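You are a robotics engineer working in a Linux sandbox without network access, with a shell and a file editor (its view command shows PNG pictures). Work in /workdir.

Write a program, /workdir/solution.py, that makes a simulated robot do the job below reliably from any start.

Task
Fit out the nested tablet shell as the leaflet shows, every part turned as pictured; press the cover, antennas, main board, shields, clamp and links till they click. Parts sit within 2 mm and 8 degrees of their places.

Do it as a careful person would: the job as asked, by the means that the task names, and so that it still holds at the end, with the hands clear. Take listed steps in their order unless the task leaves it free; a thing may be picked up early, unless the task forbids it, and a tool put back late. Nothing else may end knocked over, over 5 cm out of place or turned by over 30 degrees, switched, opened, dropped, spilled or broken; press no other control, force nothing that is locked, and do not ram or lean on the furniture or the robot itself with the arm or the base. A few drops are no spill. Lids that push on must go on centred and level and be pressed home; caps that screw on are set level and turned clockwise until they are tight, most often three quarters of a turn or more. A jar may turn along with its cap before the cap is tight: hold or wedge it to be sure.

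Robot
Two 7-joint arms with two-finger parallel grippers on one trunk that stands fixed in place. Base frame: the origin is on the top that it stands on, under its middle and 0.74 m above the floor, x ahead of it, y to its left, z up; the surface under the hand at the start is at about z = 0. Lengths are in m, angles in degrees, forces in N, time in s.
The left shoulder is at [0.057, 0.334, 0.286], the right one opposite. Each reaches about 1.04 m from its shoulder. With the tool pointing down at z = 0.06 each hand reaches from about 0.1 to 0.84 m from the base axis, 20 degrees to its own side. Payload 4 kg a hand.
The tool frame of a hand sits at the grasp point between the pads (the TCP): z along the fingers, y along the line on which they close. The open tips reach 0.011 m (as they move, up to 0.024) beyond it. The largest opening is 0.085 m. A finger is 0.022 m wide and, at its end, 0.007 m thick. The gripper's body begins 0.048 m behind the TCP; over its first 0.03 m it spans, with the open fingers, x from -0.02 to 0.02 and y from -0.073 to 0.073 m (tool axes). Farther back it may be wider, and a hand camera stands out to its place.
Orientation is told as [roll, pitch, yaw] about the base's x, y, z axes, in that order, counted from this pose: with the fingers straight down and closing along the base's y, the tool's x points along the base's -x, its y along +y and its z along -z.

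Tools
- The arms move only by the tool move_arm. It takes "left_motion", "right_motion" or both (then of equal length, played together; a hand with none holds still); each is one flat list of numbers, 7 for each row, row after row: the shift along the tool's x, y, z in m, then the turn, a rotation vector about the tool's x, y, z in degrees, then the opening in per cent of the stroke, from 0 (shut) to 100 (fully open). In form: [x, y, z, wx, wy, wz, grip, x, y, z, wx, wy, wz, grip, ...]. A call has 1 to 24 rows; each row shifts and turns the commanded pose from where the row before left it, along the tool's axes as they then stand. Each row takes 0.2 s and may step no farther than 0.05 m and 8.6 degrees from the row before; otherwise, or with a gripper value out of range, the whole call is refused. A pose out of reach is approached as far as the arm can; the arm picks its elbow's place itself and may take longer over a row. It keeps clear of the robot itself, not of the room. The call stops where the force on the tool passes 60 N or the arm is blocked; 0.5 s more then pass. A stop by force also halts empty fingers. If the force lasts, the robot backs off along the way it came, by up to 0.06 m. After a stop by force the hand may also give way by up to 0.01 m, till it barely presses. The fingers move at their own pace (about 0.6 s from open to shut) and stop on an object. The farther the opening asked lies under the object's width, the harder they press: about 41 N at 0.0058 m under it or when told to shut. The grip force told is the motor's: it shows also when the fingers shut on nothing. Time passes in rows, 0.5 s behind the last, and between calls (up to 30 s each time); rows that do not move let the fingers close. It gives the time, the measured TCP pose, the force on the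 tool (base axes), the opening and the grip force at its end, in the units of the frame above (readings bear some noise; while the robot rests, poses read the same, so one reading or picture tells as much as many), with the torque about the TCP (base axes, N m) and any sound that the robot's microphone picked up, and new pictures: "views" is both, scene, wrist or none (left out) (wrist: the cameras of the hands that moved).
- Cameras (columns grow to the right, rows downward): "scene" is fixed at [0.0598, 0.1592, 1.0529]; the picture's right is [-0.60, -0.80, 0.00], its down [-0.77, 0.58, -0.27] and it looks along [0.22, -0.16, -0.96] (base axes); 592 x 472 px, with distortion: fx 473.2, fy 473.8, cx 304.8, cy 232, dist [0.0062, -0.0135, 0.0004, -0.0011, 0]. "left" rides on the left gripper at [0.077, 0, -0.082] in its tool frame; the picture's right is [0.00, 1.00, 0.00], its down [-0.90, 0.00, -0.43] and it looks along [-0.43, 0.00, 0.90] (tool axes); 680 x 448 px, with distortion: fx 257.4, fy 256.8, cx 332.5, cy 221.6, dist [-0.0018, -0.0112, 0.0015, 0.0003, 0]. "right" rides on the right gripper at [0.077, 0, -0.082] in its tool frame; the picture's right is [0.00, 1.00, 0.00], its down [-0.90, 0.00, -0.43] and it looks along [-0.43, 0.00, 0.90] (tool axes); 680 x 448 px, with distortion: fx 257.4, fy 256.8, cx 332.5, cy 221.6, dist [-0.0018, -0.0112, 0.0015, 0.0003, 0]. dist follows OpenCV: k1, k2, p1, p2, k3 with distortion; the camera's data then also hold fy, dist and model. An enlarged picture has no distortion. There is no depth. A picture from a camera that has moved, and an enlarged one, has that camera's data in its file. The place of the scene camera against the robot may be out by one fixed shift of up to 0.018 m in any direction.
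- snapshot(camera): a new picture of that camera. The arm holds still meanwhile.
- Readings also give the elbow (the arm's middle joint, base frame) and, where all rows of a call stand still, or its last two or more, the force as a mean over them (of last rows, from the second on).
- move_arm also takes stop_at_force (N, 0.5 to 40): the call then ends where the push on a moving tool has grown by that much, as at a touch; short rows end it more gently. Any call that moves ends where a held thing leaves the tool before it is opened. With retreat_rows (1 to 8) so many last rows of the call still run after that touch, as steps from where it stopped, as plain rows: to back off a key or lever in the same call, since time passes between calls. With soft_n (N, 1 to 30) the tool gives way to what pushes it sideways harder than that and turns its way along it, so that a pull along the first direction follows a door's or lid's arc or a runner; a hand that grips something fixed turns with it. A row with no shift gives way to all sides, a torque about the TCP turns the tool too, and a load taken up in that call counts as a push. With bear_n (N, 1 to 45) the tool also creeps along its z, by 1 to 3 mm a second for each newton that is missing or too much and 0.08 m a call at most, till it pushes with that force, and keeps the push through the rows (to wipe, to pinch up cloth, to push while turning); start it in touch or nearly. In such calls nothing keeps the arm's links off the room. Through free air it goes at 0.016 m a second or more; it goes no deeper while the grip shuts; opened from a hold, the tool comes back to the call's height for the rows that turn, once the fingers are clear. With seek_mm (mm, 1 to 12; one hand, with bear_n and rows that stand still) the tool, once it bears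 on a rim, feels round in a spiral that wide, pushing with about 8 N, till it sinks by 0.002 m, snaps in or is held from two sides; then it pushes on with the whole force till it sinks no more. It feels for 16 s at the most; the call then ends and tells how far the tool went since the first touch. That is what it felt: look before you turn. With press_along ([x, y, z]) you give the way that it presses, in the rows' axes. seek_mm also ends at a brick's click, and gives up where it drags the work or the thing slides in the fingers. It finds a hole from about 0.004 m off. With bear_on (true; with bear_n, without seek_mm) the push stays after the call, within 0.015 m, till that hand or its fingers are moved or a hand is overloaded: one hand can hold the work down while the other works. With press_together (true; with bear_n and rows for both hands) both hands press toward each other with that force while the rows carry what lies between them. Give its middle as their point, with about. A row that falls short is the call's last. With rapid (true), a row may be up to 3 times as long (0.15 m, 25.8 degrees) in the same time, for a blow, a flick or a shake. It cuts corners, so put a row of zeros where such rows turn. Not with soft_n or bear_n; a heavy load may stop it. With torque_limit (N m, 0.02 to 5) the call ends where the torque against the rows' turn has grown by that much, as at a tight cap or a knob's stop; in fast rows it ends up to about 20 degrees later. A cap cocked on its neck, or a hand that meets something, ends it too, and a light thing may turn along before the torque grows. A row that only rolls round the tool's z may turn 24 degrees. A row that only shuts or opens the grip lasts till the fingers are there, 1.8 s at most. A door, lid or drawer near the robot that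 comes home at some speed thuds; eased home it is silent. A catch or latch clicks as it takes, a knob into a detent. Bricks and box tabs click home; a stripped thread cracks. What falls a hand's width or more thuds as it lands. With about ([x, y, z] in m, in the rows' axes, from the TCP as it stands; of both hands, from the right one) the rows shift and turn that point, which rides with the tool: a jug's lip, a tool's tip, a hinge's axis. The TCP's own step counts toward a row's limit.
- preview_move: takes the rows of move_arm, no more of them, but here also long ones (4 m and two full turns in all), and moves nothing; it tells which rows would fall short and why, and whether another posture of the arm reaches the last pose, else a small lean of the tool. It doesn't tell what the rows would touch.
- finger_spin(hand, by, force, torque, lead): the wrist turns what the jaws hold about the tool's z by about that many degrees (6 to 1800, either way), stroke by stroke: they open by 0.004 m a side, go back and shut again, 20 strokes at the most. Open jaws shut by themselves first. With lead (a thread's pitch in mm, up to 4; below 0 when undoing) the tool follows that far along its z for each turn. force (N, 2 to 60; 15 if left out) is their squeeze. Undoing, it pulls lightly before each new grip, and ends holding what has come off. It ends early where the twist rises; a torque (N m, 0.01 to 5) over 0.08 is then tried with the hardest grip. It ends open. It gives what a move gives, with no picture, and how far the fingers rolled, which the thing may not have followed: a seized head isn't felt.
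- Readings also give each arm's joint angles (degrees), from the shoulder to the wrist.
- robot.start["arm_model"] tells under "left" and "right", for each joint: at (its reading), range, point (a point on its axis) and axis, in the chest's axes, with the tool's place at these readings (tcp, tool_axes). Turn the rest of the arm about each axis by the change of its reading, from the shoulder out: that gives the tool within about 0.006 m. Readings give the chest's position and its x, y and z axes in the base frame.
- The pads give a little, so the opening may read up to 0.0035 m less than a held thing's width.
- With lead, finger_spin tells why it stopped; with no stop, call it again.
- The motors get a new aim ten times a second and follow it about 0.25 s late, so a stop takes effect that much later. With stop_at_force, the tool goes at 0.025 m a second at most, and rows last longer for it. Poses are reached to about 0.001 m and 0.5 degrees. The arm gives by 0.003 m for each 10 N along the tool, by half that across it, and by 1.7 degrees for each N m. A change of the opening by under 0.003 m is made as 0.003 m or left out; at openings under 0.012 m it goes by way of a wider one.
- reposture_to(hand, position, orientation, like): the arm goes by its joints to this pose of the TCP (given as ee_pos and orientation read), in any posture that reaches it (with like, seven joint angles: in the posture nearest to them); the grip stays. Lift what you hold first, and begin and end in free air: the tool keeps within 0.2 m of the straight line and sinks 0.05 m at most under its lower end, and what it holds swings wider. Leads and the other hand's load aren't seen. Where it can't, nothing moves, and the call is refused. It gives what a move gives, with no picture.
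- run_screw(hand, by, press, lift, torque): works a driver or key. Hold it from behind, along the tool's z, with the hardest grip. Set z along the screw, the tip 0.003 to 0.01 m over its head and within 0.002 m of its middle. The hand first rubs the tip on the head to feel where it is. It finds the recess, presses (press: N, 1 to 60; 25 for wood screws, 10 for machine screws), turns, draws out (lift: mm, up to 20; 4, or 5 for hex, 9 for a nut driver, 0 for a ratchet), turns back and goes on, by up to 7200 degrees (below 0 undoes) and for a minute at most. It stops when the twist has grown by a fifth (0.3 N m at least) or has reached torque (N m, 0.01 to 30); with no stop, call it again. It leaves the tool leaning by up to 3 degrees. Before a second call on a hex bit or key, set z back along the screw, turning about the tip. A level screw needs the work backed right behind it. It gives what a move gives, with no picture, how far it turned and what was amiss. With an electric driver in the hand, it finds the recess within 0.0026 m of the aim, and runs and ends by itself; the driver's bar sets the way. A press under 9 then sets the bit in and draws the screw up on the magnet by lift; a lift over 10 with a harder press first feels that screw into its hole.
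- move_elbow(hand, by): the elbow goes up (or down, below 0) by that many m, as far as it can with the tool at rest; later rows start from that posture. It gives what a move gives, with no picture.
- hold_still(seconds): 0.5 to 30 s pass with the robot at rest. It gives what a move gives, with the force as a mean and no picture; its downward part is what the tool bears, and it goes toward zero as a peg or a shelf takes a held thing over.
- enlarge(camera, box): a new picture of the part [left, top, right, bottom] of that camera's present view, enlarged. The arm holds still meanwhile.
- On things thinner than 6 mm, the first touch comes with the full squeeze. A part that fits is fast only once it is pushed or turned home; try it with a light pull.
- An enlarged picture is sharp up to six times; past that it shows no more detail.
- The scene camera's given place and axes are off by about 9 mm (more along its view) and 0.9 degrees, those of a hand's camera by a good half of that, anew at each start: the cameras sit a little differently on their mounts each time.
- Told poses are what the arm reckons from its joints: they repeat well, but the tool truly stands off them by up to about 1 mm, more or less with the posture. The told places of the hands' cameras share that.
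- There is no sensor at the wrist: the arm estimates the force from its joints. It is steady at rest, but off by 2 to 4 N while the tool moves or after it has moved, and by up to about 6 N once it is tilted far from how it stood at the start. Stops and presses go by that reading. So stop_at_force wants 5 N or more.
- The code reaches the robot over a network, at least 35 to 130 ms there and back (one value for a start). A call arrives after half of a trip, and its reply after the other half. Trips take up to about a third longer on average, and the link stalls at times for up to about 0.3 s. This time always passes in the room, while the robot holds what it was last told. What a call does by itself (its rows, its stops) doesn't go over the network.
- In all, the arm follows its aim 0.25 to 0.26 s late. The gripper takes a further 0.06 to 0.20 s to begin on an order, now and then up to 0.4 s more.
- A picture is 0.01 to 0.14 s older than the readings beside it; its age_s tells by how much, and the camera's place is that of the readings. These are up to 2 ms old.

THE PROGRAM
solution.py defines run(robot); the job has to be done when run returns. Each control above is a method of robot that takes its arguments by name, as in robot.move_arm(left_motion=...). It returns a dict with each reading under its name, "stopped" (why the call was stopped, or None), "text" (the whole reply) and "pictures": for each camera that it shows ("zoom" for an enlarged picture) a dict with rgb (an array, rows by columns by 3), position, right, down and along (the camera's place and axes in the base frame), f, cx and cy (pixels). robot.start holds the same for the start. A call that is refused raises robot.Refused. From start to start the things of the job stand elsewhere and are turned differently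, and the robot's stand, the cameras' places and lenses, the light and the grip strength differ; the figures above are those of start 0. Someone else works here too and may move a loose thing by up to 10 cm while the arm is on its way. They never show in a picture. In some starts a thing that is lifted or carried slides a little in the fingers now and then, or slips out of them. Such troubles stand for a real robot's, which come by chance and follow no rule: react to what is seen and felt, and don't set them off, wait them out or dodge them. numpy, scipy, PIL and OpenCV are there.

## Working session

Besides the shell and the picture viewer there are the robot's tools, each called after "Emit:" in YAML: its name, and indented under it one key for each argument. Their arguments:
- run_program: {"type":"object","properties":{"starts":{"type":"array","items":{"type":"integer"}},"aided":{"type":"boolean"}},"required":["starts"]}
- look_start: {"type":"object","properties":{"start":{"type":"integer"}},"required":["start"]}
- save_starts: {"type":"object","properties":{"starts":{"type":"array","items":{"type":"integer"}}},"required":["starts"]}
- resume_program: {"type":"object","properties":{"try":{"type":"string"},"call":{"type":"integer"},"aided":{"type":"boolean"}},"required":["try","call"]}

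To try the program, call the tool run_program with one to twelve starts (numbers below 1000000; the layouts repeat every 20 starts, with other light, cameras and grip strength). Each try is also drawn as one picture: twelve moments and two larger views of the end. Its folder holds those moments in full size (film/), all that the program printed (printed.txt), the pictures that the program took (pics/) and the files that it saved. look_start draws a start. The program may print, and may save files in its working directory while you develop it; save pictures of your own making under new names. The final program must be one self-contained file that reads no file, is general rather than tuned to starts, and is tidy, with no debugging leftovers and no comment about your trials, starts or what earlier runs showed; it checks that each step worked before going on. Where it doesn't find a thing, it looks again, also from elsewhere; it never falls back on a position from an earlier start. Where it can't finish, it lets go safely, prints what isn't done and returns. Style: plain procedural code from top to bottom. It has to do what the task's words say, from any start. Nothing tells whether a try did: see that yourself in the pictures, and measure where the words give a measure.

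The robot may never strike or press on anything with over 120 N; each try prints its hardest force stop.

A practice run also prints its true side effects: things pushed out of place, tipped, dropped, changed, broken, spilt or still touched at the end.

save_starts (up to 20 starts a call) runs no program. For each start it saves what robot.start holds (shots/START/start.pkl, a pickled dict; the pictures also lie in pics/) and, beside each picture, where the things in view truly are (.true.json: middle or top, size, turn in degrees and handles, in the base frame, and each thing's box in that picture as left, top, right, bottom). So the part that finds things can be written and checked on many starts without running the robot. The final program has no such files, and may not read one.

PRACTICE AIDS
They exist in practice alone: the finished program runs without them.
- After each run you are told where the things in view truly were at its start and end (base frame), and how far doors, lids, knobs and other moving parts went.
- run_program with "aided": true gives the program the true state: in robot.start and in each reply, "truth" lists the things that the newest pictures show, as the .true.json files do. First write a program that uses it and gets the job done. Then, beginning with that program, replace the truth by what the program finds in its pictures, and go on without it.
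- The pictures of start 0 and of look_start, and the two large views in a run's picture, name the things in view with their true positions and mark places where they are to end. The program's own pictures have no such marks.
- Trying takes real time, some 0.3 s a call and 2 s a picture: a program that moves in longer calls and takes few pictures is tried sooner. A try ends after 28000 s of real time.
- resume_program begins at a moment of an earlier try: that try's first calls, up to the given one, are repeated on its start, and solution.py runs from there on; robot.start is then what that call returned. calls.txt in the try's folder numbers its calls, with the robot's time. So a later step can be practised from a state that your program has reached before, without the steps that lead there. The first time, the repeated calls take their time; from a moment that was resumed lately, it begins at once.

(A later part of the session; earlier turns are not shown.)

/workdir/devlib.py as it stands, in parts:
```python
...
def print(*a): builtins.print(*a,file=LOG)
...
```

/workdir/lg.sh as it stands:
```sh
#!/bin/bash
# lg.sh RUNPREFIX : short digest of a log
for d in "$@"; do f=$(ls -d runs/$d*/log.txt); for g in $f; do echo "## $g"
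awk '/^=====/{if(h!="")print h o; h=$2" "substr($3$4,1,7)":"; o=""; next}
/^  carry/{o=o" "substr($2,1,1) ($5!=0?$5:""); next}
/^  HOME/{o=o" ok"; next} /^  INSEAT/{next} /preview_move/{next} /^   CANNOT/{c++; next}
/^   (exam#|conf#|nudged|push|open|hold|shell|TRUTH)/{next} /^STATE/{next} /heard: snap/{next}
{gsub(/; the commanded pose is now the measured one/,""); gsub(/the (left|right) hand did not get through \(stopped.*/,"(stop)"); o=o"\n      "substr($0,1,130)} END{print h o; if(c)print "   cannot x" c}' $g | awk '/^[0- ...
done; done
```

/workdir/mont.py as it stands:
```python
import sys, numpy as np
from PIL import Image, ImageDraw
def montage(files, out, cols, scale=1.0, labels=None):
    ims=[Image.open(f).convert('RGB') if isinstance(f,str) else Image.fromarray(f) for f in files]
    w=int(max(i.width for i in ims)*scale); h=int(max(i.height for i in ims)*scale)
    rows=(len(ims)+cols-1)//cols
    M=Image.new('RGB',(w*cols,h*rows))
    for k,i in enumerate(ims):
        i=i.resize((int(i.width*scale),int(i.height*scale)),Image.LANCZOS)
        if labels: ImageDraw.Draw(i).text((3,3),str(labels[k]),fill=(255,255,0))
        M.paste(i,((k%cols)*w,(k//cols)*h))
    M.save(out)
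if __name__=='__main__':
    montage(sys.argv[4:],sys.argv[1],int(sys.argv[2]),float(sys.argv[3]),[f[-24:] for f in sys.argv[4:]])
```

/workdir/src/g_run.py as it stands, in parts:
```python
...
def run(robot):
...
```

Emit:
run_program:
  starts: [22,23,24,28,30,21]
  aided: true

```text
start 22: the program ran to its end; ended at 1873 s after 1366 calls; force stops 0; side effects: none; picture: runs/029_start22/film.png
truly, at the start (base frame, m): kitted charging board middle [0.388, -0.379, 0.015], turned 95.0 degrees; vibration motor middle [0.19, -0.266, 0.016], turned -85.0 degrees; headphone jack middle [0.195, -0.33, 0.016], turned -173.0 degrees; volume key block middle [0.248, -0.404, 0.016], turned 1.0 degrees; rear camera middle [0.278, 0.333, 0.016], turned -94.0 degrees; front camera middle [0.293, 0.416, 0.016], turned -108.0 degrees; battery cell middle [0.304, -0.253, 0.015], turned -83.0 degrees; speaker box middle [0.234, -0.233, 0.016], turned -82.0 degrees; battery cell middle [0.312, -0.377, 0.015], turned -87.0 degrees; speaker box middle [0.241, -0.292, 0.016], turned 7.0 degrees; port cover middle [0.242, -0.351, 0.015], turned -88.0 degrees; ribbon clamp middle [0.347, 0.445, 0.016], turned -104.0 degrees; main board middle [0.412, 0.299, 0.015], turned -98.0 degrees; large shield middle [0.454, 0.369, 0.012], turned -10.0 degrees; small shield middle [0.467, 0.436, 0.012], turned -103.0 degrees; antenna middle [0.325, 0.311, 0.016], turned -97.0 degrees
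truly, at the end (base frame, m): kitted charging board middle [0.32, -0.073, 0.015], turned 90.0 degrees; vibration motor middle [0.258, -0.018, 0.016], turned -83.0 degrees; headphone jack middle [0.383, -0.019, 0.016], turned -90.0 degrees; volume key block middle [0.383, 0.046, 0.016], turned -90.0 degrees; rear camera middle [0.379, 0.126, 0.017], turned -89.0 degrees; front camera middle [0.261, 0.125, 0.017], turned -90.0 degrees; battery cell middle [0.289, 0.011, 0.016], turned -90.0 degrees; speaker box middle [0.267, -0.061, 0.016], turned -90.0 degrees; battery cell middle [0.351, 0.011, 0.016], turned -90.0 degrees; speaker box middle [0.373, -0.06, 0.016], turned -90.0 degrees; port cover middle [0.32, -0.079, 0.018], turned -90.0 degrees; ribbon clamp middle [0.32, 0.066, 0.018], turned -90.0 degrees; main board middle [0.32, 0.103, 0.017], turned -90.0 degrees; large shield middle [0.344, 0.106, 0.019], turned -89.0 degrees; small shield middle [0.298, 0.106, 0.019], turned -90.0 degrees; antenna middle [0.261, 0.092, 0.016], turned -90.0 degrees

start 23: the program ran to its end; ended at 75 s after 45 calls; force stops 0; side effects: none; picture: runs/029_start23/film.png
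truly, at the start (base frame, m): kitted charging board middle [0.343, -0.611, 0.015], turned 84.0 degrees; vibration motor middle [0.169, -0.465, 0.016], turned -96.0 degrees; headphone jack middle [0.162, -0.529, 0.016], turned 176.0 degrees; volume key block middle [0.201, -0.611, 0.016], turned -10.0 degrees; rear camera middle [0.103, 0.074, 0.016], turned -102.0 degrees; front camera middle [0.129, 0.154, 0.016], turned -116.0 degrees; battery cell middle [0.283, -0.472, 0.015], turned -94.0 degrees; speaker box middle [0.217, -0.44, 0.016], turned -93.0 degrees; battery cell middle [0.268, -0.595, 0.015], turned -98.0 degrees; speaker box middle [0.214, -0.5, 0.016], turned -4.0 degrees; port cover middle [0.204, -0.557, 0.015], turned -99.0 degrees; ribbon clamp middle [0.186, 0.175, 0.016], turned -112.0 degrees; main board middle [0.23, 0.022, 0.015], turned -106.0 degrees; large shield middle [0.282, 0.085, 0.012], turned -18.0 degrees; small shield middle [0.303, 0.15, 0.012], turned -111.0 degrees; antenna middle [0.146, 0.046, 0.016], turned -105.0 degrees
truly, at the end (base frame, m): kitted charging board middle [0.343, -0.611, 0.015], turned 84.0 degrees; headphone jack middle [0.162, -0.529, 0.016], turned 176.0 degrees; volume key block middle [0.201, -0.611, 0.016], turned -10.0 degrees; rear camera middle [0.103, 0.074, 0.016], turned -102.0 degrees; front camera middle [0.129, 0.154, 0.016], turned -116.0 degrees; battery cell middle [0.283, -0.472, 0.015], turned -94.0 degrees; speaker box middle [0.217, -0.44, 0.016], turned -93.0 degrees; battery cell middle [0.268, -0.595, 0.015], turned -98.0 degrees; speaker box middle [0.214, -0.5, 0.016], turned -4.0 degrees; port cover middle [0.204, -0.557, 0.015], turned -99.0 degrees; ribbon clamp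 middle [0.186, 0.175, 0.016], turned -112.0 degrees; main board middle [0.23, 0.022, 0.015], turned -106.0 degrees; large shield middle [0.282, 0.085, 0.012], turned -18.0 degrees; small shield middle [0.303, 0.15, 0.012], turned -111.0 degrees; antenna middle [0.146, 0.046, 0.016], turned -105.0 degrees; battery link middle [0.223, 0.109, 0.014], turned -104.0 degrees

start 24: the program ran to its end; ended at 96 s after 62 calls; force stops 0; side effects: none; picture: runs/029_start24/film.png
truly, at the start (base frame, m): kitted charging board middle [0.421, -0.283, 0.015], turned 89.0 degrees; vibration motor middle [0.235, -0.152, 0.016], turned -91.0 degrees; headphone jack middle [0.233, -0.216, 0.016], turned -179.0 degrees; volume key block middle [0.279, -0.295, 0.016], turned -5.0 degrees; rear camera middle [0.188, 0.399, 0.016], turned -98.0 degrees; front camera middle [0.208, 0.481, 0.016], turned -112.0 degrees; battery cell middle [0.349, -0.15, 0.015], turned -89.0 degrees; speaker box middle [0.281, -0.123, 0.016], turned -88.0 degrees; battery cell middle [0.345, -0.274, 0.015], turned -93.0 degrees; speaker box middle [0.282, -0.183, 0.016], turned 1.0 degrees; port cover middle [0.277, -0.241, 0.015], turned -94.0 degrees; ribbon clamp middle [0.264, 0.506, 0.016], turned -108.0 degrees; main board middle [0.318, 0.356, 0.015], turned -102.0 degrees; large shield middle [0.366, 0.423, 0.012], turned -14.0 degrees; small shield middle [0.382, 0.489, 0.012], turned -107.0 degrees; antenna middle [0.233, 0.373, 0.016], turned -101.0 degrees
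truly, at the end (base frame, m): kitted charging board middle [0.421, -0.283, 0.015], turned 89.0 degrees; vibration motor middle [0.235, -0.152, 0.016], turned -91.0 degrees; headphone jack middle [0.233, -0.216, 0.016], turned -179.0 degrees; volume key block middle [0.279, -0.295, 0.016], turned -5.0 degrees; rear camera middle [0.188, 0.399, 0.016], turned -98.0 degrees; front camera middle [0.208, 0.481, 0.016], turned -112.0 degrees; battery cell middle [0.349, -0.15, 0.015], turned -89.0 degrees; speaker box middle [0.281, -0.123, 0.016], turned -88.0 degrees; battery cell middle [0.345, -0.274, 0.015], turned -93.0 degrees; speaker box middle [0.282, -0.183, 0.016], turned 1.0 degrees; port cover middle [0.277, -0.241, 0.015], turned -94.0 degrees; ribbon clamp middle [0.264, 0.506, 0.016], turned -108.0 degrees; main board middle [0.318, 0.356, 0.015], turned -102.0 degrees; large shield middle [0.366, 0.423, 0.012], turned -14.0 degrees; small shield middle [0.382, 0.489, 0.012], turned -107.0 degrees; antenna middle [0.233, 0.373, 0.016], turned -101.0 degrees

start 28: the program ran to its end; ended at 71 s after 44 calls; force stops 0; side effects: none; picture: runs/029_start28/film.png
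truly, at the start (base frame, m): kitted charging board middle [0.307, -0.58, 0.015], turned 121.0 degrees; vibration motor middle [0.08, -0.568, 0.016], turned -59.0 degrees; headphone jack middle [0.113, -0.623, 0.016], turned -147.0 degrees; volume key block middle [0.193, -0.665, 0.016], turned 27.0 degrees; rear camera middle [0.176, -0.015, 0.016], turned -69.0 degrees; front camera middle [0.155, 0.066, 0.016], turned -83.0 degrees; battery cell middle [0.175, -0.505, 0.015], turned -57.0 degrees; speaker box middle [0.104, -0.518, 0.016], turned -56.0 degrees; battery cell middle [0.238, -0.612, 0.015], turned -61.0 degrees; speaker box middle [0.137, -0.569, 0.016], turned 33.0 degrees; port cover middle [0.163, -0.62, 0.015], turned -62.0 degrees; ribbon clamp middle [0.192, 0.115, 0.016], turned -79.0 degrees; main board middle [0.311, 0.01, 0.015], turned -73.0 degrees; large shield middle [0.321, 0.091, 0.012], turned 15.0 degrees; small shield middle [0.304, 0.157, 0.012], turned -78.0 degrees; antenna middle [0.228, -0.016, 0.016], turned -72.0 degrees
truly, at the end (base frame, m): kitted charging board middle [0.307, -0.58, 0.015], turned 121.0 degrees; vibration motor middle [0.08, -0.568, 0.016], turned -59.0 degrees; headphone jack middle [0.113, -0.623, 0.016], turned -147.0 degrees; volume key block middle [0.193, -0.665, 0.016], turned 27.0 degrees; rear camera middle [0.176, -0.015, 0.016], turned -69.0 degrees; front camera middle [0.155, 0.066, 0.016], turned -83.0 degrees; battery cell middle [0.175, -0.505, 0.015], turned -57.0 degrees; speaker box middle [0.104, -0.518, 0.016], turned -56.0 degrees; battery cell middle [0.238, -0.612, 0.015], turned -61.0 degrees; speaker box middle [0.137, -0.569, 0.016], turned 33.0 degrees; port cover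 middle [0.163, -0.62, 0.015], turned -62.0 degrees; ribbon clamp middle [0.192, 0.115, 0.016], turned -79.0 degrees; main board middle [0.311, 0.01, 0.015], turned -73.0 degrees; large shield middle [0.321, 0.091, 0.012], turned 15.0 degrees; small shield middle [0.304, 0.157, 0.012], turned -78.0 degrees; antenna middle [0.228, -0.016, 0.016], turned -72.0 degrees

start 30: the program ran to its end; ended at 77 s after 45 calls; force stops 0; side effects: none; picture: runs/029_start30/film.png
truly, at the start (base frame, m): kitted charging board middle [0.364, -0.115, 0.015], turned 116.0 degrees; vibration motor middle [0.139, -0.083, 0.016], turned -64.0 degrees; headphone jack middle [0.166, -0.141, 0.016], turned -152.0 degrees; volume key block middle [0.243, -0.19, 0.016], turned 22.0 degrees; rear camera middle [0.227, 0.442, 0.016], turned -74.0 degrees; front camera middle [0.212, 0.524, 0.016], turned -88.0 degrees; battery cell middle [0.239, -0.029, 0.015], turned -62.0 degrees; speaker box middle [0.167, -0.036, 0.016], turned -61.0 degrees; battery cell middle [0.292, -0.141, 0.015], turned -66.0 degrees; speaker box middle [0.195, -0.088, 0.016], turned 28.0 degrees; port cover middle [0.217, -0.142, 0.015], turned -67.0 degrees; ribbon clamp middle [0.252, 0.57, 0.016], turned -84.0 degrees; main board middle [0.363, 0.457, 0.015], turned -78.0 degrees; large shield middle [0.379, 0.537, 0.012], turned 10.0 degrees; small shield middle [0.367, 0.604, 0.012], turned -83.0 degrees; antenna middle [0.279, 0.437, 0.016], turned -77.0 degrees
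truly, at the end (base frame, m): kitted charging board middle [0.364, -0.115, 0.015], turned 116.0 degrees; headphone jack middle [0.166, -0.141, 0.016], turned -152.0 degrees; volume key block middle [0.243, -0.19, 0.016], turned 22.0 degrees; rear camera middle [0.227, 0.442, 0.016], turned -74.0 degrees; front camera middle [0.212, 0.524, 0.016], turned -88.0 degrees; battery cell middle [0.239, -0.029, 0.015], turned -62.0 degrees; speaker box middle [0.167, -0.036, 0.016], turned -61.0 degrees; battery cell middle [0.292, -0.141, 0.015], turned -66.0 degrees; speaker box middle [0.195, -0.088, 0.016], turned 28.0 degrees; port cover middle [0.217, -0.142, 0.015], turned -67.0 degrees; ribbon clamp middle [0.252, 0.57, 0.016], turned -84.0 degrees; main board middle [0.363, 0.457, 0.015], turned -78.0 degrees; large shield middle [0.379, 0.537, 0.012], turned 10.0 degrees; small shield middle [0.367, 0.604, 0.012], turned -83.0 degrees; antenna middle [0.279, 0.437, 0.016], turned -77.0 degrees; battery link middle [0.316, 0.53, 0.014], turned -76.0 degrees

start 21: the program ran to its end; ended at 95 s after 64 calls; force stops 0; side effects: none; picture: runs/029_start21/film.png
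truly, at the start (base frame, m): kitted charging board middle [0.366, -0.322, 0.015], turned 72.0 degrees; vibration motor middle [0.226, -0.143, 0.016], turned -108.0 degrees; headphone jack middle [0.206, -0.203, 0.016], turned 164.0 degrees; volume key block middle [0.227, -0.292, 0.016], turned -22.0 degrees; rear camera middle [0.193, 0.344, 0.016], turned -77.0 degrees; front camera middle [0.182, 0.427, 0.016], turned -91.0 degrees; battery cell middle [0.336, -0.174, 0.015], turned -106.0 degrees; speaker box middle [0.279, -0.128, 0.016], turned -105.0 degrees; battery cell middle [0.296, -0.291, 0.015], turned -110.0 degrees; speaker box middle [0.263, -0.186, 0.016], turned -16.0 degrees; port cover middle [0.241, -0.24, 0.015], turned -111.0 degrees; ribbon clamp middle [0.225, 0.471, 0.016], turned -87.0 degrees; main board middle [0.33, 0.351, 0.015], turned -81.0 degrees; large shield middle [0.35, 0.43, 0.012], turned 7.0 degrees; small shield middle [0.342, 0.497, 0.012], turned -86.0 degrees; antenna middle [0.244, 0.336, 0.016], turned -80.0 degrees
truly, at the end (base frame, m): kitted charging board middle [0.366, -0.322, 0.015], turned 72.0 degrees; vibration motor middle [0.226, -0.143, 0.016], turned -108.0 degrees; headphone jack middle [0.206, -0.203, 0.016], turned 164.0 degrees; volume key block middle [0.227, -0.292, 0.016], turned -22.0 degrees; rear camera middle [0.193, 0.344, 0.016], turned -77.0 degrees; front camera middle [0.182, 0.427, 0.016], turned -91.0 degrees; battery cell middle [0.336, -0.174, 0.015], turned -106.0 degrees; speaker box middle [0.279, -0.128, 0.016], turned -105.0 degrees; battery cell middle [0.296, -0.291, 0.015], turned -110.0 degrees; speaker box middle [0.263, -0.186, 0.016], turned -16.0 degrees; port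 cover middle [0.241, -0.24, 0.015], turned -111.0 degrees; ribbon clamp middle [0.225, 0.471, 0.016], turned -87.0 degrees; main board middle [0.33, 0.351, 0.015], turned -81.0 degrees; large shield middle [0.35, 0.43, 0.012], turned 7.0 degrees; small shield middle [0.342, 0.497, 0.012], turned -86.0 degrees; antenna middle [0.244, 0.336, 0.016], turned -80.0 degrees
```

```bash
cd /workdir && ./lg.sh 029
```

```text
## runs/029_start21/log.txt

      the left camera does not see the shell well enough; looking from elsewhere
      the left camera does not see the shell well enough; looking from elsewhere
      the left camera does not see the shell well enough; looking from elsewhere
      Stopped: the shell is nowhere to be seen. Not done: charging board, port cover, speaker, speaker, motor, headphone jack, volume ke
      END real 57s
   cannot x3
## runs/029_start22/log.txt
0:r; 1:l; 2:l5; 
3 speaker:
      the speaker is not there; looking elsewhere
      the speaker is not there; looking elsewhere
      the speaker is not there; looking elsewhere
      no hand can take the speaker from there; looking elsewhere
      no camera gets over the speaker; looking elsewhere
      the speaker is not there; looking elsewhere
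      the speaker is not there; looking elsewhere l
        GAVE UP the speaker could not be fitted
4:l; 5:l; 
6 volumek: r-10
        REST [19. 31.  0.] 0 r ok
7 frontca:
      the front camera is not there; looking elsewhere
      the front camera is not there; looking elsewhere
      the front camera is not there; looking elsewhere
      the front camera is not there; looking elsewhere
      the front camera is not there; looking elsewhere l ok
8:r; 9:l; 10:l; 11:l10; 
12 largesh: l
        REST [ 19. -31.   0.] 0 l ok
13:l; 
14 ribbonc:
      the ribbon clamp is not there; looking elsewhere
      the ribbon clamp is not there; looking elsewhere
      the ribbon clamp is not there; looking elsewhere
      the ribbon clamp is not there; looking elsewhere
      the ribbon clamp is not there; looking elsewhere
      the ribbon clamp is not there; looking elsewhere
      the ribbon clamp is not there; looking elsewhere l
        GAVE UP the ribbon clamp could not be fitted
15:r; 
16 battery:
      the battery cell is not there; looking elsewhere r ok
17:l; 18:l; 
      All parts are fitted.
      END real 1871s
   cannot x7
## runs/029_start23/log.txt

      the right camera does not see the shell well enough; looking from elsewhere
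      the right camera does not see the shell well enough; looking from elsewhere
      the nest does not show; looking from elsewhere
      Stopped: the shell is nowhere to be seen. Not done: charging board, port cover, speaker, speaker, motor, headphone jack, volume ke
      END real 45s
## runs/029_start24/log.txt

      the left camera does not see the shell well enough; looking from elsewhere
      the left camera does not see the shell well enough; looking from elsewhere
      the left camera does not see the shell well enough; looking from elsewhere
      Stopped: the shell is nowhere to be seen. Not done: charging board, port cover, speaker, speaker, motor, headphone jack, volume ke
      END real 54s
## runs/029_start28/log.txt

      the right camera does not see the shell well enough; looking from elsewhere
      the right camera does not see the shell well enough; looking from elsewhere
      the nest does not show; looking from elsewhere
      Stopped: the shell is nowhere to be seen. Not done: charging board, port cover, speaker, speaker, motor, headphone jack, volume ke
      END real 46s
## runs/029_start30/log.txt

      the left camera does not see the shell well enough; looking from elsewhere
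      the left camera does not see the shell well enough; looking from elsewhere
      the left camera does not see the shell well enough; looking from elsewhere
      Stopped: the shell is nowhere to be seen. Not done: charging board, port cover, speaker, speaker, motor, headphone jack, volume ke
      END real 44s
```

```bash
cd /workdir
python3 - <<'E'
import numpy as np
for h in ('left','right'):
    R=np.array([[float(x) for x in l.split()[2:]] for l in open('runs/029_start22/joints.txt') if l.split()[1]==h])
    J=R[:,6:13]; print(h,len(R),'min',J.min(0),'max',J.max(0)); print(' J3 seq',J[::25,2].round())
E
grep -E "exam#|=====" runs/029_start22/log.txt | cut -c1-130 | sed -n '1,34p'; ls runs/029_start22/pics | sed -n '20,40p' | grep png
```

```text
left 445 min [ -47.4   13.   -57.3   29.8  -60.     4.3 -135.9] max [100.1  72.7  72.4 142.5  53.4 111.  137. ]
 J3 seq [-34. -32. -56.   6. -17. -39. -21.  13.  23.  23.  13.  38.  18.  12.
  16.  60.  60.  57.]
right 248 min [ -44.8   13.2  -40.8   32.2  -72.1   10.5 -129.2] max [101.3  70.9  95.6 143.2  26.1 111.1 144.8]
 J3 seq [ -3.  12. -37.  38.  24.  47.   9.  26.  26.  68.]
===== 0 charging board
   exam#0 r sup 0.94/1 [407.9  71. ] z 12.6 yaw 5 tilt 1.3 moved 1.5 | true [-0.6 -0.8  0.9] tilt 0
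   exam#3 r sup 0.96/1 [102.3   0.8] z 13.0 yaw -0 tilt 1.4 moved 0.9 | true [0.1 0.2 0.5] tilt 0
===== 1 port cover
   exam#4 l sup 0.98/1 [380.4 -78.3] z 12.4 yaw -178 tilt 1.0 moved 3.2 | true [ 0.  -0.9  0.1] tilt 0
   exam#7 l sup 0.82/1 [108.8   0.3] z 18.1 yaw 0 tilt 0.5 moved 0.4 | true [-0.5  0.5 -0.6] tilt 0
===== 2 speaker
   exam#8 l sup 1.00/1 [322.6 -79.1] z 12.6 yaw 97 tilt 0.6 moved 3.4 | true [-0.2  0.2  0.4] tilt 0
   exam#11 l sup 0.99/1 [90.1 53.5] z 13.2 yaw 0 tilt 0.1 moved 0.5 | true [ 0.3 -0.2 -0.2] tilt 0
===== 3 speaker
   exam#12 l sup 0.05/30 [123.1 201.5] z 12.1 yaw -162 tilt 24.4 moved 14.3 | true [-149.5   33.6    1.1] tilt 0
   exam#13 r sup 0.46/30 [ 76.1 259.6] z 25.0 yaw -89 tilt 2.6 moved 7.8 | true [-206.   -12.5  -12. ] tilt 0
   exam#14 r sup 0.40/30 [220.7  72.6] z 1.7 yaw -175 tilt 2.0 moved 1.5 | true [-18.1 131.   11.3] tilt 0
   exam#15 r sup 0.59/30 [ 83.4 235.6] z 9.7 yaw -85 tilt 3.7 moved 4.4 | true [-181.6   -5.4    3.3] tilt 0
   exam#16 l sup 0.45/30 [212.1 253.4] z 20.8 yaw 101 tilt 7.4 moved 5.1 | true [-200.4  121.5   -7.8] tilt 0
   exam#17 l sup 0.20/30 [ 85.5 257.9] z 6.8 yaw -89 tilt 5.2 moved 1.5 | true [-205.4   -5.1    6.2] tilt 0
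   exam#18 l sup 1.00/1 [262.8 -86.1] z 12.1 yaw -172 tilt 0.5 moved 5.4 | true [-0.2 -0.5  0.9] tilt 0
===== 4 motor
   exam#21 l sup 0.98/1 [ 296.5 -129.4] z 12.8 yaw 90 tilt 1.7 moved 3.4 | true [-0.8  0.2  0.7] tilt 0
   exam#24 l sup 0.89/1 [ 48.6 -61.4] z 13.3 yaw -0 tilt 0.2 moved 0.8 | true [0.2 0.3 0.2] tilt 0
===== 5 headphone jack
   exam#25 l sup 0.96/1 [ 360.6 -125.1] z 12.2 yaw -83 tilt 0.3 moved 4.3 | true [-0.2  0.3  0.8] tilt 0
   exam#28 l sup 0.96/1 [48.3 63.3] z 12.8 yaw 0 tilt 0.0 moved 0.4 | true [-0.5 -0.1  0.2] tilt 0
===== 6 volume keys
   exam#29 l sup 0.83/1 [434.2 -71.7] z 12.1 yaw 90 tilt 3.9 moved 3.8 | true [-0.5  0.   0.9] tilt 0
   exam#30 r sup 0.97/1 [433.9 -69.4] z 12.0 yaw 91 tilt 2.4 moved 2.3 | true [-0.2 -0.4  1. ] tilt 0
   exam#33 r sup 1.00/1 [18.3 32.3] z 13.7 yaw -0 tilt 7.7 moved 1.4 | true [-0.4 -0.6 -0.7] tilt 0
   exam#36 r sup 0.97/1 [-16.5  63.6] z 13.8 yaw 0 tilt 1.2 moved 0.8 | true [-0.2 -0.2 -0.8] tilt 0
===== 7 front camera
   exam#37 r sup 0.29/30 [85.4 71.2] z -26.5 yaw 179 tilt 39.6 moved 28.1 | true [-97.4 473.6  40.2] tilt 0
   exam#38 r sup 0.35/30 [112.9  69.2] z 14.1 yaw 90 tilt 8.3 moved 0.8 | true [-95.4 499.6  -1. ] tilt 0
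   exam#39 r sup 0.26/30 [83.7 10. ] z 9.4 yaw 89 tilt 27.3 moved 1.3 | true [-36.3 471.2   3.9] tilt 0
   exam#40 r sup 0.28/30 [110.3 -19.4] z 13.8 yaw 87 tilt 23.2 moved 8.0 | true [ -5.6 496.6  -0.5] tilt 0
   exam#41 r sup 0.31/30 [-270.5   74.4] z 34.8 yaw 168 tilt 23.1 moved 11.1 | true [-101.2  116.3  -21.5] tilt 0
045_zoom.png
050_zoom.png
054_zoom.png
059_zoom.png
064_zoom.png
078_zoom.png
084_zoom.png
090_zoom.png
094_zoom.png
1006_zoom.png
100_zoom.png
```

```bash
cd /workdir && grep -E "enlarge|snapshot" runs/029_start22/calls.txt | head -16 | tr '\n' ';'; grep STATE runs/029_start22/log.txt | head -1; ls runs/029_start22/pics | grep png | sort -n | head -22 | tr '\n' ' '; python3 - <<'E'
import glob,subprocess
fs=sorted(glob.glob('/workdir/runs/029_start22/pics/*_zoom.png'),key=lambda f:int(f.split('/')[-1].split('_')[0]))
print(fs[8:13]); subprocess.run(['python3','mont.py','v/t.png','2','0.9']+fs[8:12])
E
```

```text
5 8.2 s snapshot;9 13.3 s enlarge;13 16.9 s enlarge;17 20.6 s enlarge;21 24.3 s enlarge;25 27.9 s enlarge;37 52.6 s enlarge;41 57.0 s enlarge;45 60.7 s enlarge;49 64.4 s enlarge;53 68.1 s enlarge;64 85.4 s enlarge;69 95.7 s enlarge;74 129.6 s enlarge;78 132.5 s enlarge;83 137.1 s enlarge;STATE j00.pkl after call 69 real 158s cpu 106s
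000_left.png 000_right.png 000_scene.png 006_left.png 011_zoom.png 015_zoom.png 020_zoom.png 025_zoom.png 029_zoom.png 045_zoom.png 050_zoom.png 054_zoom.png 059_zoom.png 064_zoom.png 078_zoom.png 084_zoom.png 090_zoom.png 094_zoom.png 100_zoom.png 111_zoom.png 113_zoom.png 127_zoom.png ['/workdir/runs/029_start22/pics/059_zoom.png', '/workdir/runs/029_start22/pics/064_zoom.png', '/workdir/runs/029_start22/pics/078_zoom.png', '/workdir/runs/029_start22/pics/084_zoom.png', '/workdir/runs/029_start22/pics/090_zoom.png']
```

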